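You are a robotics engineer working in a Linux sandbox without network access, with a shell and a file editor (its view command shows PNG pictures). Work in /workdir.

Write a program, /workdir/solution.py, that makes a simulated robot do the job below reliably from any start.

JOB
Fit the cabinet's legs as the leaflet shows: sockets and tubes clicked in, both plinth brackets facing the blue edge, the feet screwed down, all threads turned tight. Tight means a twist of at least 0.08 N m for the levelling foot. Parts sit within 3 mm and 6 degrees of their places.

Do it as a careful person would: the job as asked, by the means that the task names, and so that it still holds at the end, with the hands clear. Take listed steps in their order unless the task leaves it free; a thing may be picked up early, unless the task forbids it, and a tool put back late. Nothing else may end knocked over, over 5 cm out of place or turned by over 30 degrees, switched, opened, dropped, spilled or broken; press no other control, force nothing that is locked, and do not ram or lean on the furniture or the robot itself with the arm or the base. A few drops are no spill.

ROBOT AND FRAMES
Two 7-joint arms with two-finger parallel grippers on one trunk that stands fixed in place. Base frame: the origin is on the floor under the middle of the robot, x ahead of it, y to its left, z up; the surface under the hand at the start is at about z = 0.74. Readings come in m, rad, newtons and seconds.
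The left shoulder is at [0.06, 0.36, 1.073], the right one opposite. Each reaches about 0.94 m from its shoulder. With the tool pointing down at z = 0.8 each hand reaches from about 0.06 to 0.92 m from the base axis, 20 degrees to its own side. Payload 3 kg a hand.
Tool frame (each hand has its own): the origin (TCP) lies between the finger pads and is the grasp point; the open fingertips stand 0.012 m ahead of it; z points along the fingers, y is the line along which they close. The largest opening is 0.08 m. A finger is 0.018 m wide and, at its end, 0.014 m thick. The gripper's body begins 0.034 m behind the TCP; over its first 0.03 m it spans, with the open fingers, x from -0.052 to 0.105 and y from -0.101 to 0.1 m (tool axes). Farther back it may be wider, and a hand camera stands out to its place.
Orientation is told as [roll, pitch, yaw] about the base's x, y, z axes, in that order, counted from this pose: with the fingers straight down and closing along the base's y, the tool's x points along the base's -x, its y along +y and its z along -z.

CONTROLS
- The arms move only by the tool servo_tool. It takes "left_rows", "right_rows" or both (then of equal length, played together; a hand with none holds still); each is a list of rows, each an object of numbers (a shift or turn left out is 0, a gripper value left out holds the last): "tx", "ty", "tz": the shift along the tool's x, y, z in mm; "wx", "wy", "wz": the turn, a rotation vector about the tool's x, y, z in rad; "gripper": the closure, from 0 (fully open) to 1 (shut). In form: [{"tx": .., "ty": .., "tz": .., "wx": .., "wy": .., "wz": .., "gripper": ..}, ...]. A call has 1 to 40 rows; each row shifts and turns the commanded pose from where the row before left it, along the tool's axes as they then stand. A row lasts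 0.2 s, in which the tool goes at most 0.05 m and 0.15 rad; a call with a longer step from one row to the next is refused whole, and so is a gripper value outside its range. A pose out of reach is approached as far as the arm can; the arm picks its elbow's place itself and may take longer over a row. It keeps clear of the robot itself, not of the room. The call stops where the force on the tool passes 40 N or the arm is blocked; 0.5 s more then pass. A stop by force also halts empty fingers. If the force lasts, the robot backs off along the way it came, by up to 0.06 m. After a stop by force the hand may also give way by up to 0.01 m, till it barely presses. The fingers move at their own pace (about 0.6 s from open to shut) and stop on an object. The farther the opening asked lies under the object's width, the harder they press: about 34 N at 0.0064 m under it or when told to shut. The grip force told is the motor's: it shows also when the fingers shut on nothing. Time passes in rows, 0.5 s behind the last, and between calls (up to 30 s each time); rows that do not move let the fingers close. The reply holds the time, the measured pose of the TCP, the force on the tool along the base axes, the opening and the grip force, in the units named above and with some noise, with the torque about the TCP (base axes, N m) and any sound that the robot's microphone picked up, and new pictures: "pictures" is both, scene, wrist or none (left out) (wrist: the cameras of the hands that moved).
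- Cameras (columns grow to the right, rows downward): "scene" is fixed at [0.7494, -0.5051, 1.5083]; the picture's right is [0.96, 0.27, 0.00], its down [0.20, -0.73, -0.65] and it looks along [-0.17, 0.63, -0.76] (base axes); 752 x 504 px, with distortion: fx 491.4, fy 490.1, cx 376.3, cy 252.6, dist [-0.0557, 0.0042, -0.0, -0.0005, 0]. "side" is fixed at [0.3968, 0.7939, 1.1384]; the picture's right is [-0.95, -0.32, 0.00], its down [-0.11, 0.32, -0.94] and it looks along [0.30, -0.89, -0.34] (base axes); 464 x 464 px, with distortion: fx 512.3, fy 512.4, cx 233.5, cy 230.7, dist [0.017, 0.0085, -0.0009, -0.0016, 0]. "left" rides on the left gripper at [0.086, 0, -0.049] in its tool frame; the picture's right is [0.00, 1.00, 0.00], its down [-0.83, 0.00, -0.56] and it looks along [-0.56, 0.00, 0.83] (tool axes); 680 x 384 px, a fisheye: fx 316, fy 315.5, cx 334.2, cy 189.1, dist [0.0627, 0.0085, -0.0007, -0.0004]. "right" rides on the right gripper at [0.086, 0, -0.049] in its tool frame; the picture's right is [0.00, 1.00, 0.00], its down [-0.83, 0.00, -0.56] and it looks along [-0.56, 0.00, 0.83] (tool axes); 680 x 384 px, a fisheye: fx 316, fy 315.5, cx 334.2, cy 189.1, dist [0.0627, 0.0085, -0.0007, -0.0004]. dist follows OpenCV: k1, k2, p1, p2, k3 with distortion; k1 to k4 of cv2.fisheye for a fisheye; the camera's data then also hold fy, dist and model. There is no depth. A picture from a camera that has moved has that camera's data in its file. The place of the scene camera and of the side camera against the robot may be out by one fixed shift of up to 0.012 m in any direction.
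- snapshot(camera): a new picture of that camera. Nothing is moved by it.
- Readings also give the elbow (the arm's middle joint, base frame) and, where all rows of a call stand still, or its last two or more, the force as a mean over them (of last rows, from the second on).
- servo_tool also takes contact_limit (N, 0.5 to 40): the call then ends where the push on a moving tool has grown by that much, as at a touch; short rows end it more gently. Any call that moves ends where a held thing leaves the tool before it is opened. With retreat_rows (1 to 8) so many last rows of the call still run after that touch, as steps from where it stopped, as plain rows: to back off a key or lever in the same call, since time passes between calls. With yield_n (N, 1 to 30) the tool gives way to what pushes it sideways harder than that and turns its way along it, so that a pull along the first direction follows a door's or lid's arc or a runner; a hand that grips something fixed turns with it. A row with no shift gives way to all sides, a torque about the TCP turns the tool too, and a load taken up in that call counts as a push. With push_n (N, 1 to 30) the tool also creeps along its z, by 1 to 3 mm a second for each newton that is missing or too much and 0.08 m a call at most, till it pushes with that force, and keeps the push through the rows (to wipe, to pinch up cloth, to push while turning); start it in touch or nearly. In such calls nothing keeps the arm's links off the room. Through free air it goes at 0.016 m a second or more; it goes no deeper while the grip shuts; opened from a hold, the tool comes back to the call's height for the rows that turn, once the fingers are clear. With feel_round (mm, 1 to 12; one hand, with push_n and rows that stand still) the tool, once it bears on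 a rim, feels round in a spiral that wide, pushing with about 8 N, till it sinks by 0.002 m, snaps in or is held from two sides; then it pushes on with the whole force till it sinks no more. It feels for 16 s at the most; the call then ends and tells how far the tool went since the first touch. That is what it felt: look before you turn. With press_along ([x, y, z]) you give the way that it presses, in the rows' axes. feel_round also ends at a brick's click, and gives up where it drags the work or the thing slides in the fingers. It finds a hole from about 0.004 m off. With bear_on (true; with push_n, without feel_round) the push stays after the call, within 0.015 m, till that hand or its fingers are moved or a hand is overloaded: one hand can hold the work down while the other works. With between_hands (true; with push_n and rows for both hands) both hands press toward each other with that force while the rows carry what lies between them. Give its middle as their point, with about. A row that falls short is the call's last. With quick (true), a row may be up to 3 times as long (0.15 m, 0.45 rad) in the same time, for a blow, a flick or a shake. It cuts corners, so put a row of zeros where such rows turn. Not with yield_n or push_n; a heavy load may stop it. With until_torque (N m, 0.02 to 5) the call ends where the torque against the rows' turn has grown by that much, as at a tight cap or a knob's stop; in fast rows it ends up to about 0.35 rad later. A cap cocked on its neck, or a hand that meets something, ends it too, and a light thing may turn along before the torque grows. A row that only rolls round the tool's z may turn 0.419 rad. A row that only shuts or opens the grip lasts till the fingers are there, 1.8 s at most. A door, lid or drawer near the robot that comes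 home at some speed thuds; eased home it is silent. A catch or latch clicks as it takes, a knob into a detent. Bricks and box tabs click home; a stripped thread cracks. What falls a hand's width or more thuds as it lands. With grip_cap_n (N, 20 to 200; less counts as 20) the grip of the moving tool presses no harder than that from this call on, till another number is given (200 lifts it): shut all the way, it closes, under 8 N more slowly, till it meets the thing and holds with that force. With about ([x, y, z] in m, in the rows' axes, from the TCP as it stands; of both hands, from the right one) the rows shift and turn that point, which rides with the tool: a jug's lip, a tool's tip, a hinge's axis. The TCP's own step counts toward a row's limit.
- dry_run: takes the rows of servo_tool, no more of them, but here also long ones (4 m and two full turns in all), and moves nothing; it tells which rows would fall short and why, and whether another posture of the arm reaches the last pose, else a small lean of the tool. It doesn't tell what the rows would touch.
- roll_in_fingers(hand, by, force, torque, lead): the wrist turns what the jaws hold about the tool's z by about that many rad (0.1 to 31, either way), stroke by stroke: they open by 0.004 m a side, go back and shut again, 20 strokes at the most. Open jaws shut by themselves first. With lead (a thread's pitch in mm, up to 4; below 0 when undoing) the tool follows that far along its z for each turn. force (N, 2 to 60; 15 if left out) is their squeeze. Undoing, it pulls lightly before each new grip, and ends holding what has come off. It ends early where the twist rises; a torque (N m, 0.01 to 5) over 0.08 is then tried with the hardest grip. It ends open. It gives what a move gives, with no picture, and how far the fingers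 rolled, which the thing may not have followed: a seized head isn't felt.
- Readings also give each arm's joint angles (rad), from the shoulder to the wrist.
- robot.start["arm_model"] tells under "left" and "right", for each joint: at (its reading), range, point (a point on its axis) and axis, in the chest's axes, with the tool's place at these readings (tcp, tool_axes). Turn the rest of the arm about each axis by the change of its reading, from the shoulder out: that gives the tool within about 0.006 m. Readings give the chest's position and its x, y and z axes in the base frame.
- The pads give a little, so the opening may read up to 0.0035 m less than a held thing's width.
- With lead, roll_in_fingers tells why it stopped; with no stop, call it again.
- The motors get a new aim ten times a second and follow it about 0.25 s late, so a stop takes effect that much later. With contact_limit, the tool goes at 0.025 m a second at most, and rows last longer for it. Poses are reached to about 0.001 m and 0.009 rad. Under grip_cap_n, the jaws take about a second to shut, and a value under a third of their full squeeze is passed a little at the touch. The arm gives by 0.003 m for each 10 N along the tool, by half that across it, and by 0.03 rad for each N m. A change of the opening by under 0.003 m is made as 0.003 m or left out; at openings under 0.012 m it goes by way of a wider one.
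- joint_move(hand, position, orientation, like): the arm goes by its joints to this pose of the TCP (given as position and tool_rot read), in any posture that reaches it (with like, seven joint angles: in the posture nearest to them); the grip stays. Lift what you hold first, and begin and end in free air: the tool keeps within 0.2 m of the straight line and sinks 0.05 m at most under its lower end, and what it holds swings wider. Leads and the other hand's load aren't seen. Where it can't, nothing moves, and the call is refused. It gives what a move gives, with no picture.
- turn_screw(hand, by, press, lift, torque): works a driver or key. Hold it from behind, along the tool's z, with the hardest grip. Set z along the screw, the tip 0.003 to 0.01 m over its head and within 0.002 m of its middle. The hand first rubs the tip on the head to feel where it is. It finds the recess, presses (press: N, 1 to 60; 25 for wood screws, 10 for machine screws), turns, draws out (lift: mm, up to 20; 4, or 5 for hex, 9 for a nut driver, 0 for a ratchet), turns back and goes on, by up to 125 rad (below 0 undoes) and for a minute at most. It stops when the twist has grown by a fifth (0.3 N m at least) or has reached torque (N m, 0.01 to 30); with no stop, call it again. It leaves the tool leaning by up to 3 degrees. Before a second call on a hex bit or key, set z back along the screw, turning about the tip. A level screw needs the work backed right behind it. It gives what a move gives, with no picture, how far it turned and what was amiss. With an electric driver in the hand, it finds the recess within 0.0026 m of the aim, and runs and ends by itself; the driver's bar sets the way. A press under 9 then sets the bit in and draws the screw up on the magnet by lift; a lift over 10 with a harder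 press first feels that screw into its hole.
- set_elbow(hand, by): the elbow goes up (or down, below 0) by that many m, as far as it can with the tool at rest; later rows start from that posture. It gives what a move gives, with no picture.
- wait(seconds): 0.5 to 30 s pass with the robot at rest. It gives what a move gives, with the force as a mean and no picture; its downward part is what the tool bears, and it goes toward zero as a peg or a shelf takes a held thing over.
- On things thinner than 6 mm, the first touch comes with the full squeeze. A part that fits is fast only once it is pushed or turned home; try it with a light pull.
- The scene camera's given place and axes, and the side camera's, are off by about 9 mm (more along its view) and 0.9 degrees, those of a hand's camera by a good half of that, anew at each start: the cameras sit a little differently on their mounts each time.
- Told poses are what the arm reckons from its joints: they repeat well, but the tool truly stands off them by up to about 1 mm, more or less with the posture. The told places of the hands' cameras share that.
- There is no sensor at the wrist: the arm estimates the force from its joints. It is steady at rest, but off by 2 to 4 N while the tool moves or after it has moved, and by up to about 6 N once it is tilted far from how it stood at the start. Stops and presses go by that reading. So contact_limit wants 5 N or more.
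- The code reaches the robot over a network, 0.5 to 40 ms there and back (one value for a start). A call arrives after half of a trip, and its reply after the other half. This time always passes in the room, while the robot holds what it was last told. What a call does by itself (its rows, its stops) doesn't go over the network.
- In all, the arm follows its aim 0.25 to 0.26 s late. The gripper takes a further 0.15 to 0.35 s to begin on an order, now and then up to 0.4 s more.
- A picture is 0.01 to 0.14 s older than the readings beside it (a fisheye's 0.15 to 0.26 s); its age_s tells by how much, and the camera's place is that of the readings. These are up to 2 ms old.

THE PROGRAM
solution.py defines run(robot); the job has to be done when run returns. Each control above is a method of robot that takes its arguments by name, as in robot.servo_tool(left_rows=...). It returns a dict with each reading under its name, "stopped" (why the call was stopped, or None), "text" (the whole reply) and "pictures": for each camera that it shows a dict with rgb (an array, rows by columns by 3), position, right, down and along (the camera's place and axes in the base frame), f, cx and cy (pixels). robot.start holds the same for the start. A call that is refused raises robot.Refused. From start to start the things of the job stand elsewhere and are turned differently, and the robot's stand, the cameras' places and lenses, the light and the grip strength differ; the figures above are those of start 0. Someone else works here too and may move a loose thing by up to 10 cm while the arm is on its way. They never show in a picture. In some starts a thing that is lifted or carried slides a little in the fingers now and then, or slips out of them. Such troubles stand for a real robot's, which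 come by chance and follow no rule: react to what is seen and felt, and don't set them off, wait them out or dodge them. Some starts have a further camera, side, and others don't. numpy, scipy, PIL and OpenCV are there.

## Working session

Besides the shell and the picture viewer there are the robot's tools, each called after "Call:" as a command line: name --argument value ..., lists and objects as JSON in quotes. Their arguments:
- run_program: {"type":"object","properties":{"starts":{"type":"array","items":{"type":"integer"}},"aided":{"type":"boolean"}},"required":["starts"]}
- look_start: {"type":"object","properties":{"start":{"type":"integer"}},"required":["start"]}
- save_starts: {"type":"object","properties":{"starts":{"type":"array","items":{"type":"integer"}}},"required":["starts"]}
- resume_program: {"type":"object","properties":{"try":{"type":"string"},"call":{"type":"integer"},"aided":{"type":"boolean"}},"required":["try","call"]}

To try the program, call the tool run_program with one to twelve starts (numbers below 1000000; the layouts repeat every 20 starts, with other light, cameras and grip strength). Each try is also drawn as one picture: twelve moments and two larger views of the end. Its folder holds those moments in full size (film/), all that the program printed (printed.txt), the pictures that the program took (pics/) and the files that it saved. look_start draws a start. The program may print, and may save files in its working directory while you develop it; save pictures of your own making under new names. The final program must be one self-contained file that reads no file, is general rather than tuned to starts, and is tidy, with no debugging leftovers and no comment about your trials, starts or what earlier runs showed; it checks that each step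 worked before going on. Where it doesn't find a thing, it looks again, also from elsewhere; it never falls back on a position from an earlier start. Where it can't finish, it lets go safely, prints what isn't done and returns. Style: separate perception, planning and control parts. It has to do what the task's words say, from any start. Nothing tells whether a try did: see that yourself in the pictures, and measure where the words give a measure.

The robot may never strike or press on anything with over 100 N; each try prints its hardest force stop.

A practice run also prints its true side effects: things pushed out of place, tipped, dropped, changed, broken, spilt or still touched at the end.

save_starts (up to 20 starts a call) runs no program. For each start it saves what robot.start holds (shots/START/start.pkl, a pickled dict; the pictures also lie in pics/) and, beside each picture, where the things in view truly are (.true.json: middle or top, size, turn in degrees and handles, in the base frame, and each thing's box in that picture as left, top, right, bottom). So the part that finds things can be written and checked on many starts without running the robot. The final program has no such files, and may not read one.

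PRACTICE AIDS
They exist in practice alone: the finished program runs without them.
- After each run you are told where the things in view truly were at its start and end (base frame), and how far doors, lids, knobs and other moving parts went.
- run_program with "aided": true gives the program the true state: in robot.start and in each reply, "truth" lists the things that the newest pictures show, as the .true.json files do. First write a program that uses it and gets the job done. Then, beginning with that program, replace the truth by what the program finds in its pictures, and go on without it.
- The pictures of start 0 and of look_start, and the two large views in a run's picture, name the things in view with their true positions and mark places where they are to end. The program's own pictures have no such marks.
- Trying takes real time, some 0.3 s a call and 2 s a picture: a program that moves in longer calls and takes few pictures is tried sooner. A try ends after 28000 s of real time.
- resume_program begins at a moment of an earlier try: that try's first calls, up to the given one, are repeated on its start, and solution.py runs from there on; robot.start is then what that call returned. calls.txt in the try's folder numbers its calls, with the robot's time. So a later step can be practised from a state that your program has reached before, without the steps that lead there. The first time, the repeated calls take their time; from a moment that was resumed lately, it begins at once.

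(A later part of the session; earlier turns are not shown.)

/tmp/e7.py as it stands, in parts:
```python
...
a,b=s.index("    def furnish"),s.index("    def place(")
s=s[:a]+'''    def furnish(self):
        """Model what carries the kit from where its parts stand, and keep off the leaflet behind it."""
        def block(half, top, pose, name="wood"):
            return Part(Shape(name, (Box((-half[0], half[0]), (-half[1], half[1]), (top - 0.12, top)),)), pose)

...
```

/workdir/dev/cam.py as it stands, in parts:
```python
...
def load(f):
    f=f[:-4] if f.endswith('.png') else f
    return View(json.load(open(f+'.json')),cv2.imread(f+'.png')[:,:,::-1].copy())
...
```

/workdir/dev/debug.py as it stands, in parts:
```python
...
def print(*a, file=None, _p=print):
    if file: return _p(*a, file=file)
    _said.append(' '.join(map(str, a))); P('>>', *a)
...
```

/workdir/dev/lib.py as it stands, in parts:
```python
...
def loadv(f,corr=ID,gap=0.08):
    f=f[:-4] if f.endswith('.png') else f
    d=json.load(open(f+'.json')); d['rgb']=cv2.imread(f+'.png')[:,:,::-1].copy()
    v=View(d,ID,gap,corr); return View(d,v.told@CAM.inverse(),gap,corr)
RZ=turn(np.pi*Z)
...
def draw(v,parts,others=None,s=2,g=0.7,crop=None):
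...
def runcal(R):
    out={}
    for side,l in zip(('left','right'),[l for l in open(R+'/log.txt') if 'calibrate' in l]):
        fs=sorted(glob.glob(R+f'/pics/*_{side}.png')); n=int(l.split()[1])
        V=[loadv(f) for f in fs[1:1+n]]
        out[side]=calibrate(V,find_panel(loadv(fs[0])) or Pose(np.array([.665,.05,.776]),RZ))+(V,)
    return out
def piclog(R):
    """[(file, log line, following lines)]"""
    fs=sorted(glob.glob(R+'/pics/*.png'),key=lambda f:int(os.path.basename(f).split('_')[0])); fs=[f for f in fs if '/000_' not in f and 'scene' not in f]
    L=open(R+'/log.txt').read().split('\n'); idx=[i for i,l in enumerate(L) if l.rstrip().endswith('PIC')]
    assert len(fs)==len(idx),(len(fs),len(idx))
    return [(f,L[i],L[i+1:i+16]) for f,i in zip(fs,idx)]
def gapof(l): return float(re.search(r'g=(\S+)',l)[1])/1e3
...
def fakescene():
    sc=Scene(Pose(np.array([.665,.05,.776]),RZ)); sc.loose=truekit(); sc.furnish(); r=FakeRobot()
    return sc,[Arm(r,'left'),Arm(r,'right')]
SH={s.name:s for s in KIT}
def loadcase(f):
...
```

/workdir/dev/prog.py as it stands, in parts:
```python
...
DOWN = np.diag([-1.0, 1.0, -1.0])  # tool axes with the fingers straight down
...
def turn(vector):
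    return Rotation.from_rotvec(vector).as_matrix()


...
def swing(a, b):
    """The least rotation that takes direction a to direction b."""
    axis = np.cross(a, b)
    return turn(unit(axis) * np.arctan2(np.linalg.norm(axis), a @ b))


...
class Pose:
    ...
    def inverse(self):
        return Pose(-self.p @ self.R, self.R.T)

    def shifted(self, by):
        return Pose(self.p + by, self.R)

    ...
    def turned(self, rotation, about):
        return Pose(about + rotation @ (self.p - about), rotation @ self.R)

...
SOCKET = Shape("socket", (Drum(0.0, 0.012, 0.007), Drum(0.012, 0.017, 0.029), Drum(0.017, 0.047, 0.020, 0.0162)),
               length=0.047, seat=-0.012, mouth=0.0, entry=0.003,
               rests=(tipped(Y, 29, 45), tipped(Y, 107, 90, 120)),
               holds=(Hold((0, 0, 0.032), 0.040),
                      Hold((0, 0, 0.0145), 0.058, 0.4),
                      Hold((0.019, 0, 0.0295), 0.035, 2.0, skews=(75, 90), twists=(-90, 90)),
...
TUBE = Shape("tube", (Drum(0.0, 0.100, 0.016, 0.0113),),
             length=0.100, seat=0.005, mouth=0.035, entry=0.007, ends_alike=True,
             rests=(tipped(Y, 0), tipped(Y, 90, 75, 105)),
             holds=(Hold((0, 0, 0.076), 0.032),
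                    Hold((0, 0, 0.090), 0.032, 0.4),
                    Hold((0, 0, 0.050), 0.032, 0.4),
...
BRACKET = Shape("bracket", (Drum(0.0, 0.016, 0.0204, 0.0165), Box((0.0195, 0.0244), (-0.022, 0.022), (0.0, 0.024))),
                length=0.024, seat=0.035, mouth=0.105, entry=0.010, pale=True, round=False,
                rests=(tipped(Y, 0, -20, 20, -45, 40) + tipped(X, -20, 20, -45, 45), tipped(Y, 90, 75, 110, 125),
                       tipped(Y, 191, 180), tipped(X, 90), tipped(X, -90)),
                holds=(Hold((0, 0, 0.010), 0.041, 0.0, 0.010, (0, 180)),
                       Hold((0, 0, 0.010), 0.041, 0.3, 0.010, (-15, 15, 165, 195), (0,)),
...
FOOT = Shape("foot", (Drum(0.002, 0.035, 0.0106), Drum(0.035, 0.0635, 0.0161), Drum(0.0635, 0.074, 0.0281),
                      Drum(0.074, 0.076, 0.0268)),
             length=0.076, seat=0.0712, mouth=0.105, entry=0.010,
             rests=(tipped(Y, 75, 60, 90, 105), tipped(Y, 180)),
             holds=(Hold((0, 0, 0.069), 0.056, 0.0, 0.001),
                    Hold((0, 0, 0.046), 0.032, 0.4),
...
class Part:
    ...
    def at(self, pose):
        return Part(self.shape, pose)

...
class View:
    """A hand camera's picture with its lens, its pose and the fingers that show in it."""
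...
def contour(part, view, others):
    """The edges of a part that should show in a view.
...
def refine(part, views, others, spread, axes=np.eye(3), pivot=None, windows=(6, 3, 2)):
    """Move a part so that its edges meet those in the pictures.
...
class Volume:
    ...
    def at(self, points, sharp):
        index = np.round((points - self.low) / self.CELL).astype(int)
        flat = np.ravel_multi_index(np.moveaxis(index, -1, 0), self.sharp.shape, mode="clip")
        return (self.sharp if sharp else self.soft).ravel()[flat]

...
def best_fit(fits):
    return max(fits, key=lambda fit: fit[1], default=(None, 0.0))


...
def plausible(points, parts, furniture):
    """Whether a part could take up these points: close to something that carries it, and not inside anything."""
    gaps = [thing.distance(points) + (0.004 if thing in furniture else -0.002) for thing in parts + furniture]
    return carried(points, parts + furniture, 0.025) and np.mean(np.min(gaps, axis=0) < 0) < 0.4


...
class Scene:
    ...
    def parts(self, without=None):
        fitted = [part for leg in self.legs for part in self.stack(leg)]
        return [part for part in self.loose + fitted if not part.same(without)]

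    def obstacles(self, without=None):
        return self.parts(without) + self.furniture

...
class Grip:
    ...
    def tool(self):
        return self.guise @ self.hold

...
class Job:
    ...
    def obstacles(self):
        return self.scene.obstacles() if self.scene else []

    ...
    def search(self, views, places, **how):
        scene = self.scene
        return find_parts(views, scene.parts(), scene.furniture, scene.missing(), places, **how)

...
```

```bash
cd /workdir; f=runs/028_start132/log.txt; n=$(grep -n "LOST" $f | head -1 | cut -d: -f1); grep -E "^## DROP" $f | cut -c1-130 | awk '{print $3,$7,$13,$14,$15,$16,$17,$18}' | tr '\n' ';' | cut -c1-1500; echo; awk '$1+0>6600' $f | head -1 | cut -c1-60; awk '{if($1+0>6560) on=1} on' $f | grep -v "move<look_round\|dry \|park<\|find_parts\|recheck" | cut -c1-200 | tail -32
```

```text
0.35 108 kept [([0.6, -0.201, 0.818], 0)] ;0.0 108 kept [([0.557, -0.139, 0.797], 80)] ;0.0 163 [([0.582, -0.138, 0.797], 68)]  ;0.35 163 kept [([0.629, -0.091, 0.793], 68)] ;0.35 147 kept [([0.624, -0.136, 0.818], 25)] ;0.0 147 [([0.561, -0.136, 0.818], 0)]  ;0.0 111 kept [([0.557, -0.13, 0.798], 78)] ;0.35 111 kept [([0.601, -0.199, 0.818], 0)] ;0.0 88 kept [([0.551, -0.187, 0.818], 0)] ;0.35 88 kept [([0.595, -0.206, 0.818], 0)] ;0.0 129 [([0.556, -0.111, 0.813], 40)]  ;0.35 129 kept [([0.647, -0.134, 0.803], 128)] ;0.0 79 kept [([0.548, -0.127, 0.804], 137)] ;0.35 79 kept [([0.587, -0.178, 0.8], 74)] ;0.0 115 kept [([0.603, -0.143, 0.797], 92)] ;0.35 115 kept [([0.602, -0.198, 0.818], 0)] ;0.0 62 kept [([0.547, -0.132, 0.799], 117)] ;0.35 62 kept [([0.569, -0.231, 0.818], 0)] ;0.0 38 kept [([0.543, -0.177, 0.8], 74)] ;0.35 38 kept [([0.566, -0.234, 0.818], 0)] ;0.0 32 ] LOST []   ;

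6606.8 l park<make_way          p=[ 440.3  480.  1073.6] r=[
6837.8 l carry<lead_in          p=[689.3   1.7 968.1] r=[  0.1  -0.3 -20.5] F=[ 1.8  2.2 -2.2] g=54.5/39 q=[-1.6 -1.3  1.6  0.7]   PIC
>> The foot goes back: the left arm fell short of its goal
6840.5 l carry<set_down         p=[750.1 153.5 982.9] r=[  0.2  -0.4 -15.3] F=[ 2.3  1.6 -2.5] g=54.5/39 q=[-1.6 -1.3  1.6  0.5]   PIC
     sight_hold foot d=[4.1 2.5 0.7] rot=[ 0.9 -4.3  0.1] sup=0.79 true-fit [ 1.5 -1.3  0. ] tilt 5 yaw -73.0 0.6s
6842.2 l settle_at<set_down     p=[752.1 151.8 967.1] r=[ -1.8   4.1 -15.5] F=[ 0.3  1.3 -0.9] g=54.5/38 q=[-1.6 -1.2  1.6  0.5]   
6843.1 l creep<set_down         p=[752.2 151.5 966. ] r=[ -1.9   4.1 -15.4] F=[ 1.2 -0.3 -1.1] g=54.5/39 q=[-1.6 -1.2  1.6  0.5]  stopped in row 2 (left hand): the force on the tool changed by as much
6858.9 l feel_in<set_down       p=[756.9 155.7 943.3] r=[ -0.9   3.9 -14.8] F=[ 2.3  0.7 -1.8] g=54.5/39 q=[-1.7 -1.3  1.6  0.5]  stopped in row 3 (left hand): it sank and bears again, or is held from
6860.0 l set_gap<let_go         p=[756.9 155.7 943.3] r=[ -0.9   3.9 -14.8] F=[ 2.5  1.  -2.4] g=70.5/0 q=[-1.7 -1.3  1.6  0.5]   
6861.3 l let_go<set_down        p=[ 761.2  155.7 1003. ] r=[ -0.9   3.9 -14.8] F=[ 1.5 -0.8 -2.2] g=70.5/0 q=[-1.7 -1.2  1.7  0.5]   
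     found foot [756.1 158.6 874. ] tilt 0 sup 0.79 true-fit [-0.1 -1.6  0. ] tilt 1 yaw -72.0
     found foot [576.7 152.5 874.2] tilt 0 sup 0.54 true-fit [-0.7 -0.5 -0.2] tilt 1 yaw -96.0
     found foot [756.7 158.6 873.8] tilt 0 sup 0.72 true-fit [-0.7 -1.6  0.2] tilt 1 yaw -72.0
     found foot [576.4 153.1 874.3] tilt 0 sup 0.91 true-fit [-0.4 -1.1 -0.3] tilt 1 yaw -96.0
  plan FIT take a foot 4.0s left [576.4 153.1 912.3] tilt 0 lean 0 skew 0 w 56 
6973.8 l move<approach          p=[ 577.   152.9 1003.3] r=[  0.1   0.3 -14.7] F=[ 0.7  1.4 -1.1] g=70.0/0 q=[-1.6 -0.9  1.3  0.7]   PIC
     sight_part foot d=[-0.5  0.1  0. ] rot=[ 0.  0. -0.] sup=0.89 true-fit [ 0.1 -1.2 -0.3] tilt 1 yaw -96.0
6974.7 l settle_at<approach     p=[575.9 152.9 989. ] r=[ -0.1  -0.2 -15.2] F=[ 1.  -0.2 -2. ] g=70.0/0 q=[-1.6 -0.9  1.2  0.7]   
6977.2 l creep<approach         p=[576.2 152.7 944.2] r=[  0.1   0.3 -15.2] F=[ 2.9 -0.6 -1.3] g=70.0/0 q=[-1.7 -1.   1.2  0.8]   
6978.8 l close_on<pick          p=[576.2 153.2 944.4] r=[  0.1   0.3 -15.3] F=[ 1.7 -0.5 -2.8] g=54.2/40 q=[-1.7 -1.   1.2  0.8]   
6981.0 l carry<lead_in          p=[661.4 -11.9 973. ] r=[  1.    0.9 -21.2] F=[-10.6  10.4  -0.6] g=54.2/40 q=[-1.6 -1.3  1.6  0.7]   PIC
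>> The foot goes back: the left arm fell short of its goal
6983.9 l carry<set_down         p=[578.6 151.2 977.2] r=[ -0.6   0.3 -15.5] F=[ 0.   0.9 -9.8] g=54.5/40 q=[-1.5 -1.2  1.5  0.9]   PIC
     sight_hold foot d=[-11.7   6.9   1.2] rot=[ 4.1  9.6 -0.2] sup=0.58 true-fit [ 2.2 -2.  -0.7] tilt 9 yaw -97.0 0.5s
6985.5 l settle_at<set_down     p=[574.8 150.4 971.6] r=[ -0.9 -10.5 -15. ] F=[-7.  -0.5 -5.6] g=54.5/40 q=[-1.5 -1.4  1.4  0.9]   
6986.4 l settle_at<set_down     p=[575.4 151.2 972.2] r=[ -1.5 -10.4 -15.2] F=[-11.3  -0.7   0.6] g=54.5/40 q=[-1.5 -1.4  1.4  0.9]   
6987.3 l settle_at<set_down     p=[574.6 150.8 971.4] r=[ -1.5 -10.6 -15.3] F=[-13.6  -0.3   4.2] g=54.5/40 q=[-1.5 -1.4  1.3  0.9]   
6988.2 l creep<set_down         p=[574.6 151.  971.2] r=[ -1.5 -10.8 -15.4] F=[-4.2  1.2 -6.7] g=54.5/40 q=[-1.5 -1.4  1.3  0.9]  stopped in row 2 (left hand): the force on the tool changed by as much
6992.4 l feel_in<set_down       p=[562.9 152.5 957.7] r=[ -1.6 -14.  -15.3] F=[-0.8 -1.  -7.1] g=54.5/40 q=[-1.5 -1.5  1.3  1. ]  stopped in row 3 (left hand): it sank and bears again, or is held from
6993.5 l set_gap<let_go         p=[563.  152.5 957.8] r=[ -1.6 -14.  -15.3] F=[ 0.1  1.  -3.4] g=70.5/0 q=[-1.5 -1.5  1.3  1. ]   
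6994.8 l let_go<set_down        p=[ 549.5  158.  1015.8] r=[ -1.7 -14.  -15.2] F=[-1.2  0.8 -2. ] g=70.5/0 q=[-1.4 -1.4  1.3  0.9]   
CAP
CAP
```

```bash
cd /workdir; cat dev/lib.py | cut -c1-230; ls runs/028_start132/pics | head -3; grep -n "PIC" runs/028_start132/log.txt | grep -n " 447.7 " | cut -c1-40; grep -h "sight_hold bracket" runs/0{19,2[3-8]}*/log.txt | grep -o -E "rot=\[[^]]*\] sup=[0-9.]+" | tr -d '[]=' | awk '{gsub("rot","",$1); n=NF; y=$(n-2); if (y>3||y<-3) printf "%s(%s) ", y, $n} END{print NR}'
```

```text
import sys,glob,json,os,time,pickle
src=''.join(open(f).read() for f in sorted(glob.glob('/workdir/src/[1-9]_*.py')))
open('/workdir/dev/prog.py','w').write(src)
sys.path.insert(0,'/workdir/dev')
from prog import *
from cam import show
np.set_printoptions(precision=2,suppress=True,linewidth=170)
CAM=Pose(np.array([.086,0,-.049]),np.array([[0,1,0],[-.8290,0,-.5592],[-.5592,0,.8290]]).T)
ID=Pose(np.zeros(3))
def loadv(f,corr=ID,gap=0.08):
    f=f[:-4] if f.endswith('.png') else f
    d=json.load(open(f+'.json')); d['rgb']=cv2.imread(f+'.png')[:,:,::-1].copy()
    v=View(d,ID,gap,corr); return View(d,v.told@CAM.inverse(),gap,corr)
RZ=turn(np.pi*Z)
def truekit():
    P=[Part(SOCKET,Pose(np.array([x,y,.760]))) for x in(.54,.63) for y in(.263,.353)]
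    P+=[Part(TUBE,Pose(np.array([.715,y,.758]))) for y in(.263,.353,-.163,-.253)]
    P+=[Part(BRACKET,Pose(np.array([.7900,y,.758]),RZ)) for y in(.308,-.208)]
    P+=[Part(FOOT,Pose(np.array([x,y,.758]))) for x in(.54,.63) for y in(-.163,-.253)]
    return P
def draw(v,parts,others=None,s=2,g=0.7,crop=None):
    im=cv2.resize((255*(v.raw/255.)**g).astype(np.uint8),None,fx=s,fy=s,interpolation=cv2.INTER_CUBIC)
    for p in parts:
        pts,px,n,sg,ol=contour(p,v,parts if others is None else others)
        if not len(px): continue
        o,st=nearest_edges(v.channel(p.shape),px,n,sg,2)
        for q,a,b in zip(px,o,st):
            c=(0,255,0) if abs(a)<1.3 and b>0.03 else (255,0,0)
            cv2.circle(im,tuple(np.round(((q+.5)*s-.5)*16).astype(int)),14,c,-1,cv2.LINE_AA,4)
    if crop is not None:
        c=(v.project(crop[0])*s).astype(int); h=crop[1]*s
        im=np.pad(im,((h,h),(h,h),(0,0)))[max(c[1],0):max(c[1],0)+2*h,max(c[0],0):max(c[0],0)+2*h]
    return im
import re
def runcal(R):
    out={}
    for side,l in zip(('left','right'),[l for l in open(R+'/log.txt') if 'calibrate' in l]):
        fs=sorted(glob.glob(R+f'/pics/*_{side}.png')); n=int(l.split()[1])
        V=[loadv(f) for f in fs[1:1+n]]
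        out[side]=calibrate(V,find_panel(loadv(fs[0])) or Pose(np.array([.665,.05,.776]),RZ))+(V,)
    return out
def piclog(R):
    """[(file, log line, following lines)]"""
    fs=sorted(glob.glob(R+'/pics/*.png'),key=lambda f:int(os.path.basename(f).split('_')[0])); fs=[f for f in fs if '/000_' not in f and 'scene' not in f]
    L=open(R+'/log.txt').read().split('\n'); idx=[i for i,l in enumerate(L) if l.rstrip().endswith('PIC')]
    assert len(fs)==len(idx),(len(fs),len(idx))
    return [(f,L[i],L[i+1:i+16]) for f,i in zip(fs,idx)]
def gapof(l): return float(re.search(r'g=(\S+)',l)[1])/1e3
class FakeRobot:
    class Refused(Exception): pass
    def __init__(s,n=0): s.start=pickle.load(open(f'/workdir/shots/{n}/start.pkl','rb'))
def fakescene():
    sc=Scene(Pose(np.array([.665,.05,.776]),RZ)); sc.loose=truekit(); sc.furnish(); r=FakeRobot()
    return sc,[Arm(r,'left'),Arm(r,'right')]
SH={s.name:s for s in KIT}
def loadcase(f):
    c=pickle.load(open(f,'rb')); V=[]
    for raw,p,R,tp,tR,foc,cen,bend in c['views']:
        V.append(View(dict(rgb=raw,position=p,right=R[:,0],down=R[:,1],along=R[:,2],f=foc[0],fy=foc[1],cx=cen[0],cy=cen[1],dist=bend),Pose(tp,tR),.08,ID))
    panel=Pose(*c['panel'][1:]); sc=Scene(panel); sc.loose=[p.at(p.pose.shifted(panel.p-[.665,.05,.776])) for p in truekit()]; sc.furnish()
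    sc.loose=[]
    for n,p,R in c['known']:
        part=Part(SH[n],Pose(p,R)); leg=[l for l in sc.legs if np.linalg.norm(sc.place(part.shape,l).p-p)<.003]
        if leg: leg[0].fitted.append(part.shape)
        else: sc.loose.append(part)
    return V,sc,c
000_left.json
000_left.png
000_right.json
43:221: 447.7 r carry<lead_in          p
-11.(sup0.62) -4.(sup0.68) -3.7(sup0.70) -4.7(sup0.69) -11.2(sup0.58) -5.3(sup0.66) -11.3(sup0.61) -9.3(sup0.40) 9.3(sup0.85) 20.7(sup0.91) -7.4(sup0.31) 182
```

```bash
cd /workdir/dev; sed -i "s/re.search(r'g=(\\\\S+)',l)/re.search(r'g=([0-9.]+)',l)/" lib.py; grep -n gapof lib.py; cat > t27.py <<'EOF'
from lib import *
R='/workdir/runs/028_start132'; cal=runcal(R); PL=piclog(R)
i=[k for k,x in enumerate(PL) if x[1].strip().startswith('447.7')][0]; f,l,_=PL[i]
v=loadv(f,cal['right'][0],gapof(l)); tool=v.tool
sc,arms=fakescene(); sc.loose=[p for p in sc.loose if p.shape is FOOT]
for leg in sc.legs: leg.fitted=[SOCKET,TUBE]
hold=Pose(np.array([.7901,-.2071,.7571]),RZ).inverse()@Pose(np.array([.7899,-.2093,.775]),turn(np.radians(-.4)*Z)@DOWN)
held=Part(BRACKET,tool@hold.inverse()); ob=sc.obstacles()
axes=swing(tool.axis, np.copysign(1, held.pose.axis @ tool.axis) * held.pose.axis) @ tool.R
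def tried(slide, swung, play, windows):
    guess = held.pose.turned(turn(swung * tool.R[:, 1]), tool.p).shifted(-slide * Z)
    return refine(held.at(guess), [v], ob, (0.004, 0.0007, 0.004, 0.005, play, 0.1), axes, tool.p, windows)
def d(r): return '%.2f d=%s rot=%s n=%d'%(r[1],(r[0].p-held.pose.p)*1e3,np.degrees(Rotation.from_matrix(r[0].R@held.pose.R.T).as_rotvec()),len(contour(held.at(r[0]),v,ob)[0]))
st=tried(0,0,.005,(4,3,2)); print('steady',d(st)); A=[]
for s,w in product((0,.006,.012),(0,-.15,.15,-.35,.35)):
    r=tried(s,w,.08,(12,6,3,2)); A.append(r); print(s,w,d(r))
b=best_fit(A)
ims=[draw(v,p,ob,s=3,crop=(held.middle,65)) for p in ([],[held.at(st[0])],[held.at(b[0])])]
cv2.imwrite('/tmp/a.png',np.hstack(ims)[:,:,::-1])
EOF
python3 t27.py
```

```text
48:def gapof(l): return float(re.search(r'g=([0-9.]+)',l)[1])/1e3
steady 0.51 d=[ 1.24 -0.76 -1.16] rot=[-0.09 -0.58 -0.81] n=173
0 0 0.62 d=[ 1.17 -1.53 -0.92] rot=[ 0.18 -1.07 -0.  ] n=172
0 -0.15 0.71 d=[ 1.15 -1.51 -0.25] rot=[ 0.25 -2.37  0.01] n=165
0 0.15 0.42 d=[-1.29  1.14  0.62] rot=[ 0.1   8.09 -0.11] n=111
0 -0.35 0.69 d=[ 0.96 -1.42  1.48] rot=[ 0.13 -5.35  0.4 ] n=152
0 0.35 0.42 d=[-5.73  0.65  0.93] rot=[ 1.15 19.56 -6.39] n=33
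0.006 0 0.51 d=[ 0.72 -1.02 -1.83] rot=[0.18 1.01 1.71] n=185
0.006 -0.15 0.47 d=[ 0.72  0.22 -1.84] rot=[ 0.57 -0.94  5.62] n=183
0.006 0.15 0.30 d=[-17.78   1.05  -0.25] rot=[ 0.08 17.11 -2.2 ] n=56
0.006 -0.35 0.23 d=[ 4.24  0.18 -2.63] rot=[  0.84 -16.04   4.6 ] n=221
0.006 0.35 0.00 d=[-6.15 -0.01 -4.99] rot=[-0.03 20.05 -0.02] n=33
0.012 0 0.10 d=[  1.31  -0.46 -15.41] rot=[-0.02 -2.05  3.65] n=242
0.012 -0.15 0.12 d=[  1.76  -0.16 -16.02] rot=[ 0.27 -4.61  3.75] n=259
0.012 0.15 0.17 d=[-3.62  0.08 -9.26] rot=[ 0.06 11.95 -0.87] n=113
0.012 -0.35 0.07 d=[  8.15   2.88 -12.9 ] rot=[  2.52 -27.65  14.05] n=199
0.012 0.35 0.91 d=[ -6.03   0.09 -10.71] rot=[ 0.13 20.19 -0.9 ] n=32
```

View /tmp/a.png

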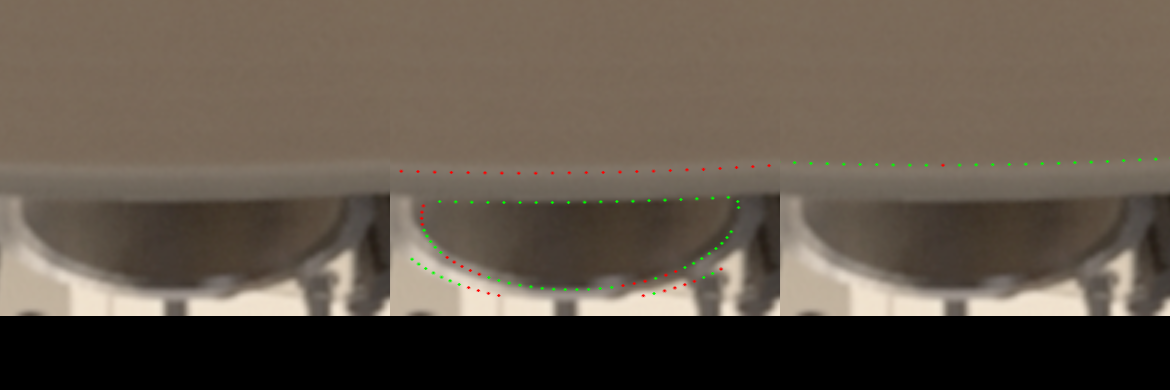

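```bash
cd /workdir; for sh in socket tube bracket foot; do echo -n "$sh: "; cat runs/0{19,2[3-8]}*/log.txt | grep -A1 -E "(move<carry|carry<lead_in) .*PIC" | grep "sight_hold $sh" | grep -o "sup=[0-9.]*" | cut -c5- | sort -n | awk '{a[NR]=$1} END{print NR, a[1],a[2],a[3],a[4],a[5],"p10",a[int(NR*.1)],"med",a[int(NR/2)]}'; done; cat runs/0{19,2[3-8]}*/log.txt | grep -B1 -A1 -E "(move<carry|carry<lead_in) .*PIC" | awk '/FAULT slide/{f=1} /sight_hold/{l=$0; gsub(/[][=]/," ",l); split(l,a," "); if(!f && (a[4]^2+a[6]^2>12 || a[9]^2>20)) print substr($0,17,118); f=0}' | tr -s ' '; cd dev; cat > t28.py <<'EOF'
from lib import *
import prog
for k in (1,3,9):
    V,sc,c=loadcase(f'/workdir/runs/028_start132/case{k:02d}.pkl')
    g=Part(BRACKET,Pose(np.array([.5756,-.0496,.8732]),turn(np.radians(18)*Y)@RZ))
    best=best_fit(refine(g.at(Pose(g.pose.p,turn(np.radians(a)*Y)@RZ)),V,sc.obstacles(),[.004]*3+[.1]*3,windows=(8,5,3,2)) for a in (18,-18))
    print(k,len(V),'true-seeded sup %.2f'%best[1],best[0].p*1e3,np.degrees(best[0].tilt),'plausible',plausible(g.at(best[0]).points,sc.parts(),sc.furniture))
ims=[draw(v,[g.at(best[0])],sc.obstacles(),s=3,crop=(g.middle,42)) for v in V]
cv2.imwrite('/tmp/a.png',np.hstack(ims)[:,:,::-1])
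EOF
python3 t28.py
```

```text
socket: 235 0.81 0.87 0.88 0.89 0.89 p10 0.93 med 1.00
tube: 202 0.13 0.81 0.81 0.84 0.85 p10 0.93 med 0.99
bracket: 93 0.40 0.54 0.55 0.55 0.56 p10 0.58 med 0.64
foot: 236 0.16 0.20 0.24 0.45 0.47 p10 0.58 med 0.78
1 4 true-seeded sup 0.79 [575.39 -49.83 873.39] 18.03367627636894 plausible True
3 5 true-seeded sup 0.79 [575.38 -49.73 872.79] 17.551189755510777 plausible True
9 5 true-seeded sup 0.79 [575.4  -49.73 873.57] 17.639493776031557 plausible Trueawk: cmd. line:1: error: invalid collating element: /[][=]/
```

View /tmp/a.png

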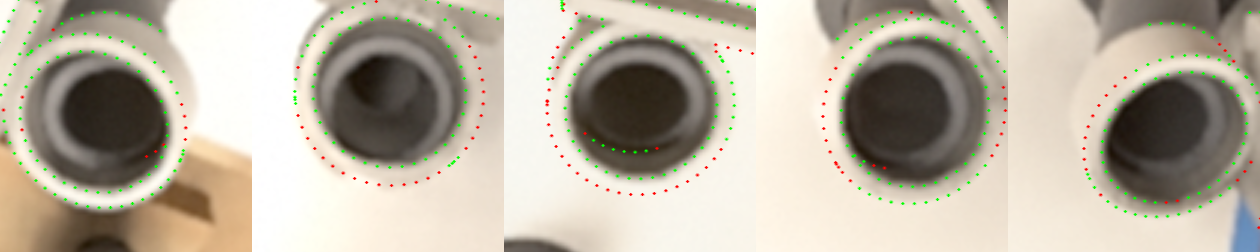

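```bash
cd /workdir; python3 - <<'EOF'
import glob,re,numpy as np
for f in sorted(glob.glob('runs/0[12]*/log.txt')):
    if int(f[5:8])<19: continue
    L=open(f).read().split('\n')
    for i,l in enumerate(L):
        m=re.search(r'sight_hold (\w+) d=\[(.*?)\] rot=\[(.*?)\] sup=(\S+) ?(true-fit .* tilt \S+)?',l)
        if not m or 'carry' not in L[i-1]: continue
        d,r=(np.array(m[k].split(),float) for k in (2,3))
        if (np.linalg.norm(d)>3.5 or abs(r[:2]).max()>3.5) and 'FAULT' not in L[i-2] and float(m[4])>.3 and (m[1]=='bracket' or float(m[4])>.7):
            print(f[5:-8].replace('_start','/'),m[1],d,r,m[4],(m[5] or '')[9:], re.search(r'r=\[(.*?)\]',L[i-1])[1].split()[:2])
EOF
```

```text
019/28 foot [ 0.2  2.2 -2.9] [ 1.  -1.3 -0.3] 0.83  ['0.', '-0.1']
019/30 bracket [ 2.2 -0.  -2.8] [ -0.1 -11.   -0.7] 0.62  ['0.', '-0.2']
019/31 socket [ 0.5 -3.1 -2.3] [ 0.8  0.8 -1.7] 1.00  ['0.2', '-0.5']
023/101 foot [ 0.2  3.6 -1.7] [-3.1 -0.1  0. ] 0.76 [-0.3  0.8  1.1] tilt 160 ['0.4', '55.1']
023/102 foot [-3.9 -9.4  5.7] [-7.7  4.2 -0.1] 0.75 [ 2.3  2.2 -0.5] tilt 8 ['-0.2', '7.9']
023/105 foot [ -6.1 -11.2   3.2] [-7.5  4.3 -0.1] 0.85 [ 1.9  3.3 -0.3] tilt 7 ['-0.3', '6.4']
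024/26 foot [-3.   1.8  3.3] [-1.1  0.5  0. ] 0.76 [ 1.3 -1.7 -3.5] tilt 1 ['0.3', '-0.2']
025/26 foot [-2.   1.2  4.2] [-0.7 -1.5  0. ] 0.88 [ 2.  -1.6 -3.5] tilt 0 ['0.1', '0.']
026/113 foot [-4.1  3.1  4.1] [0.4 0.1 0. ] 0.72  ['0.1', '-0.2']
026/118 bracket [ 3.   0.4 -4.3] [ -0.2 -11.2   1.2] 0.58  ['-0.3', '-0.1']
026/119 foot [-1.3  1.7  4.7] [-0.9 -1.1  0. ] 0.80  ['-0.1', '-0.1']
026/121 foot [-2.1  0.3  4.8] [ 0.6 -2.1  0. ] 0.78  ['0.2', '-0.1']
026/121 foot [-2.5 -1.   4.9] [ 0.3 -1.9 -0. ] 0.86  ['0.1', '-0.3']
026/124 foot [-2.1 -0.3  5.1] [ 0.3 -2.8 -0. ] 0.83  ['-0.1', '0.3']
027/125 foot [-4.1  0.9 -0.5] [ 1.9 -2.2  0.1] 0.86 [ 4.4 -1.1  0.4] tilt 1 ['0.2', '-30.']
027/126 foot [-3.5  2.7  5. ] [-1.2 -1.2 -0. ] 0.79 [ 2.8 -3.1 -5.2] tilt 0 ['0.2', '0.']
027/127 bracket [-8.5  1.  -8.8] [ 0.4 -9.3 -0.2] 0.40 [-1.3 -2.8  9.3] tilt 55 ['-0.5', '-55.']
027/128 foot [-2.6  1.   4. ] [-1.4 -0.5 -0. ] 0.78 [ 2.6 -0.4 -3.8] tilt 1 ['0.4', '0.']
027/131 bracket [-3.8 -2.9 -3.7] [ 0.2  9.3 -8. ] 0.85 [-0.8  3.2  4.2] tilt 1 ['0.', '-15.1']
028/132 bracket [-6.6  0.1 -9.5] [ 0.  20.7 -0.5] 0.91 [-0.3 -2.1 11.2] tilt 0 ['-0.1', '0.']
028/132 foot [0.  1.2 0.6] [-4.7 -3.9  0. ] 0.74 [ 1.6 -4.1 -1.6] tilt 2 ['0.4', '-29.8']
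028/132 foot [ 4.6  4.6 -7.9] [ 1.4 -2.5 -0.1] 0.95 [-4.8 -3.9  5.4] tilt 106 ['-0.1', '15.']
028/132 foot [-1.6 -0.3  5.6] [-0.   5.5 -0.3] 0.97 [-1.4 -0.7 -2.3] tilt 90 ['0.3', '-30.2']
028/132 foot [-1.6  0.3  3.2] [ 0.5 -1.7  0. ] 0.89 [ 3.5 -1.3 -2.3] tilt 0 ['0.', '-0.1']
028/132 foot [1.1 0.5 3.5] [-0.6  1.2  0.3] 0.83 [-0.2  0.2 -0.1] tilt 109 ['-0.3', '-0.2']
028/132 foot [4.1 2.5 0.7] [ 0.9 -4.3  0.1] 0.79 [ 1.5 -1.3  0. ] tilt 5 ['0.2', '-0.4']
```

```bash
cd /workdir/dev; cat > t29.py <<'EOF'
from lib import *
out=[]
for R in sorted(glob.glob('/workdir/runs/02[3-8]_start*')+glob.glob('/workdir/runs/019_start2*')):
    try: PLs=piclog(R); cal=runcal(R)
    except Exception as e: print(R[-12:],type(e).__name__); continue
    L=open(R+'/log.txt').read().split('\n'); seen={}
    for k,(f,l,aft) in enumerate(PLs[:-1]):
        if 'move<approach' not in l: continue
        i=L.index(l); m=re.search(r'plan FIT take a (\w+) \S+ (\w+) \[(.*?)\] tilt 0 lean 0 skew 0 w (\d+)',' '.join(L[i-2:i]))
        f2,l2,aft2=PLs[k+1]; j=L.index(l2); mid=L[i:j]
        if not m or 'carry' not in l2 or 'stopped' in l2 or any('>>' in x or 'stopped' in x for x in mid): continue
        sh=SH[m[1]]
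        if seen.get(sh,0)>=(4 if sh in(BRACKET,FOOT) else 1) or any('FAULT slide' in x for x in mid): continue
        seen[sh]=seen.get(sh,0)+1
        c=[x for x in mid if 'close_on' in x][-1]; corr=cal[m[2]][0]
        v=loadv(f,corr,gapof(l)); v2=loadv(f2,corr,gapof(l2))
        def told(x): return Pose(np.array(re.search(r'p=\[(.*?)\]',x)[1].split(),float)/1e3,Rotation.from_euler('xyz',np.array(re.search(r'r=\[(.*?)\]',x)[1].split(),float),degrees=True).as_matrix()@DOWN)
        v=View(dict(json.load(open(f[:-4]+'.json')),rgb=v.raw),told(l),gapof(l),corr); v2=View(dict(json.load(open(f2[:-4]+'.json')),rgb=v2.raw),told(l2),gapof(l2),corr)
        off=cal[m[2]][1].p-cal['left'][1].p
        p=Part(sh,Pose(np.array(m[3].split(),float)/1e3+off-sh.length/2*Z,RZ))
        pose,sup=refine(p,[v],[],(.004,.004,0,0,0,.1),windows=(10,5,3,2))
        if sup<.55: continue
        held=v2.tool@told(c).inverse()@pose
        out.append((R[-12:],sh.name,f2,held.p,held.R,v2.tool.p,v2.tool.R,gapof(l2),corr.p,corr.R))
pickle.dump(out,open('/tmp/inhand.pkl','wb')); print({s:sum(o[1]==s for o in out) for s in SH})
EOF
OMP_NUM_THREADS=1 timeout 570 python3 t29.py
```

```text
{'socket': 38, 'tube': 38, 'bracket': 57, 'foot': 117}
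```

```bash
cd /workdir; ls; wc -l src/*; cat src/3_search.py
```

```text
__pycache__
build.sh
dev
pics
runs
shots
solution.py
src
src_019
src_023
src_025
src_026
start0
  349 src/1_models.py
  256 src/2_perception.py
  177 src/3_search.py
  507 src/4_planning.py
  218 src/5_control.py
  469 src/6_job.py
 1976 total


# ---- searching for parts ----

def evidence(view, pale):
    """Per pixel, from 0 to 1, how much it looks like a dark part, or like a pale part's lit edge."""
    red, green, blue = np.moveaxis(cv2.GaussianBlur(view.rgb, (0, 0), 0.8), 2, 0)
    warmth = np.log((red + 0.03) / (blue + 0.03))
    middling = (green > 0.3) & (green < 0.85)
    warmth -= np.percentile(warmth[middling], 75) if middling.any() else 0.6
    if pale:
        rise = blue - cv2.erode(blue, np.ones((7, 7), np.uint8))
        return ramp(warmth, -0.17, -0.30) * ramp(green, 0.42, 0.55) * ramp(rise, 0.06, 0.16)
    limit = np.interp(green, (0.05, 0.1, 0.2, 0.3, 0.52, 0.62), (0.5, 0.15, -0.08, -0.25, -0.36, -0.9))
    return ramp(limit - warmth, -0.06, 0.06) * ramp(warmth, -1.0, -0.8)


class Volume:
    """A grid round a place: how well all views agree that each cell holds an unknown part."""
    CELL = 0.003

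    def __init__(self, views, known, centre, pale):
        self.low = np.array([centre[0] - 0.25, centre[1] - 0.25, TABLE_TOP - 0.015])
        size = np.ceil(np.array([0.5, 0.5, 0.24]) / self.CELL).astype(int)
        cells = self.low + self.CELL * np.moveaxis(np.indices(size), 0, -1).reshape(size[0], -1, 3)
        total, seen = np.full(cells.shape[:2], 0.2, np.float32), np.ones(cells.shape[:2], np.float32)
        for view in views:
            free = (~view.cover(known + [view.fingers], 5 if pale else 2)).astype(np.float32)
            layers = np.dstack([evidence(view, pale).astype(np.float32) * free, free])
            looked = cv2.remap(layers, view.project(cells).astype(np.float32), None, cv2.INTER_LINEAR)
            total += looked[..., 0]
            seen += looked[..., 1]
        self.sharp = ((total / np.maximum(seen, 3.5)) ** 2).reshape(size)
        self.soft = ndimage.gaussian_filter(self.sharp, 0.004 / self.CELL)

    def at(self, points, sharp):
        index = np.round((points - self.low) / self.CELL).astype(int)
        flat = np.ravel_multi_index(np.moveaxis(index, -1, 0), self.sharp.shape, mode="clip")
        return (self.sharp if sharp else self.soft).ravel()[flat]

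    def lumps(self, most):
        """Middles of part-sized lumps, the clearest first."""
        coarse, cell = self.soft[::2, ::2, ::2], 2 * self.CELL
        lump = ndimage.gaussian_filter(coarse, 0.010 / cell) - ndimage.gaussian_filter(coarse, 0.025 / cell)
        lump[..., :4] = 0
        peaks = np.argwhere((lump == ndimage.maximum_filter(lump, 7)) & (lump > 0.01))
        return self.low + cell * peaks[np.argsort(-lump[tuple(peaks.T)])[:most]]


def probes(shape):
    """Points about the shape's middle where a volume should be full, and where it should be empty."""
    chance = np.random.default_rng(0)
    if shape.pale:
        full = np.vstack([points for solid in shape.solids for points, _ in solid.edges(Z, 0.004)])
        around = full + 0.008 * unit(chance.normal(size=full.shape))
    else:
        full = shape.skin[np.abs(shape.distance(shape.skin)) < 1e-4]
        full = full - 0.002 * unit(full * (1, 1, 0))
        around = np.vstack([full + 0.010 * unit(full * (1, 1, 0)), full + 0.008 * Z, full - 0.008 * Z])
    around = around[shape.distance(around) > 0.005]
    return [chance.permutation(points)[:count] - shape.length / 2 * Z for points, count in ((full, 110), (around, 60))]


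def swarm(shape, volume, centre, axis, play):
    """The pose near a place, with its axis within play of the given one, that best fills the volume."""
    chance, (full, empty) = np.random.default_rng(1), probes(shape)
    count, kept = (2400, 60) if shape.pale else (600, 30)

    def jolt(size):
        return turn(chance.normal(size=(count, 3)) * size)

    middles = centre + chance.uniform(-0.03, 0.03, (count, 3))
    turns = jolt(play) @ swing(Z, axis) @ turn(chance.uniform(-np.pi, np.pi, (count, 1)) * Z)
    for stage, stride in enumerate(0.009 * 0.72 ** np.arange(8)):
        arms = [points @ turns.transpose(0, 2, 1) for points in (full, empty)]
        filled, beside = (volume.at(middles[:, None] + arm, stage > 3) for arm in arms)
        heights = arms[0][..., 2] - arms[0][..., 2].min(1, keepdims=True)
        weights = (heights > 0.012) + 1e-3 if shape.pale else np.ones_like(heights)
        scores = (filled * weights).sum(1) / weights.sum(1) - 0.6 * beside.mean(1)
        scores[middles[:, 2] + arms[0][..., 2].min(1) < TABLE_TOP - 0.008] = -1
        order = np.argsort(-scores)[:kept]
        best = Pose(middles[order[0]], turns[order[0]]) @ Pose(-shape.length / 2 * Z), scores[order[0]]
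        parents = np.resize(order, count)
        middles = middles[parents] + chance.normal(size=(count, 3)) * stride
        turns = jolt(stride * 40 * np.array([play > 0, play > 0, 1])) @ turns[parents]
    return best


def best_fit(fits):
    return max(fits, key=lambda fit: fit[1], default=(None, 0.0))


def look_for(shape, volume, centre, views, others, fallen):
    """The best fit of a shape to a lump, standing or in any pose, with the share of outline borne out."""
    axes = [unit(np.array(v, float)) for v in product((-1, 0, 1), repeat=3) if sum(map(abs, v)) in (1, 3)]
    guesses = [swarm(shape, volume, centre, axis, 0.35 * fallen) for axis in (axes if fallen else [Z])]
    guesses.sort(key=lambda guess: -guess[1])
    spread = [0.01] * 3 + [0.2 * fallen] * 2 + [0.2]
    pose, support = best_fit(refine(Part(shape, pose), views, others, spread, windows=(8, 5, 3, 2))
                             for pose, score in guesses[:5] if score > 0.05)
    return Part(shape, pose), support


def find_in_hand(held, view, others):
    """The pose of a held part, which may have slid between the pads or swung about them."""
    tool = view.tool
    axes = swing(tool.axis, np.copysign(1, held.pose.axis @ tool.axis) * held.pose.axis) @ tool.R

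    def tried(slide, swung, play, windows):
        guess = held.pose.turned(turn(swung * tool.R[:, 1]), tool.p).shifted(-slide * Z)
        return refine(held.at(guess), [view], others, (0.004, 0.0007, 0.004, 0.005, play, 0.1), axes, tool.p, windows)

    steady = tried(0, 0, 0.005, (4, 3, 2))
    if steady[1] > 0.92:
        return steady
    slid = best_fit(tried(slide, swung, 0.08, (12, 6, 3, 2))
                    for slide, swung in product((0, 0.006, 0.012), (0, -0.15, 0.15, -0.35, 0.35)))
    return slid if slid[1] > steady[1] + 0.08 else steady


def find_on_leg(part, seat, views, others):
    """The pose of a part that stands on a leg, anywhere between its seat and the leg's mouth."""
    shape, axes = part.shape, swing(part.pose.axis, Z) @ part.pose.R

    def tried(rise, yaw):
        guess = part.at(Pose(seat + rise * Z, turn(yaw * Z) @ axes))
        return refine(guess, views, others, (0.002, 0.002, 0.004, 0, 0, 0.1), windows=(10, 5, 3, 2))

    fit = best_fit(tried(rise, 0) for rise in np.arange(0, shape.mouth - shape.seat, 0.006))
    return fit if shape.round or fit[1] > 0.8 else best_fit([fit] + [tried(0, yaw) for yaw in angles(20)])


def carried(points, things, gap):
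    """Whether one of the things comes this close to the points."""
    return any(thing.distance(points).min() < gap for thing in things if thing.shape.name != "leaflet")


def plausible(points, parts, furniture):
    """Whether a part could take up these points: close to something that carries it, and not inside anything."""
    gaps = [thing.distance(points) + (0.004 if thing in furniture else -0.002) for thing in parts + furniture]
    return carried(points, parts + furniture, 0.025) and np.mean(np.min(gaps, axis=0) < 0) < 0.4


def find_parts(views, known, furniture, wanted, places, fallen, least=0.52, within=0.4):
    """Parts near some places beyond the known ones, standing or also fallen; wanted counts the missing ones."""
    found = []

    def accepted(fits, least):
        parts = []
        for part, support in sorted(fits, key=lambda fit: -fit[1]):
            if (support > least and sum(other.shape is part.shape for other in parts) < wanted[part.shape]
                    and plausible(part.points, known + found + parts, furniture)):
                parts.append(part)
        return parts

    for pale in (False, True):
        shapes, fits = [shape for shape, count in wanted.items() if count > 0 and shape.pale == pale], []
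        others = known + found + furniture
        trim = [Part(TRIM, thing.pose) for thing in furniture if pale and thing.shape.name == "panel"]
        for place in places if shapes else ():
            volume = Volume(views, known + found + trim, place, pale)
            lumps = [lump for lump in volume.lumps(40) if apart(lump, place) < within
                     and all(thing.distance(lump) > -0.01 for thing in furniture)
                     and carried(lump, others, 0.04 if pale else 0.11)]
            for rank, lump in enumerate(lumps[:20]):
                sure = accepted(fits, 0.8)
                if len(sure) == sum(wanted[shape] for shape in shapes):
                    break
                if any(part.distance(lump) < 0.01 or np.linalg.norm(part.middle - lump) < 0.02 for part in sure):
                    continue
                standing = [look_for(shape, volume, lump, views, others, False) for shape in shapes]
                fits += standing
                if fallen and (0 if rank < 4 else 0.55) <= best_fit(standing)[1] < 0.92:
                    lying = [look_for(shape, volume, lump, views, others, True) for shape in shapes]
                    fits += [(part, support - 0.05) for part, support in lying]
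        found += accepted(fits, least)
    return found
```

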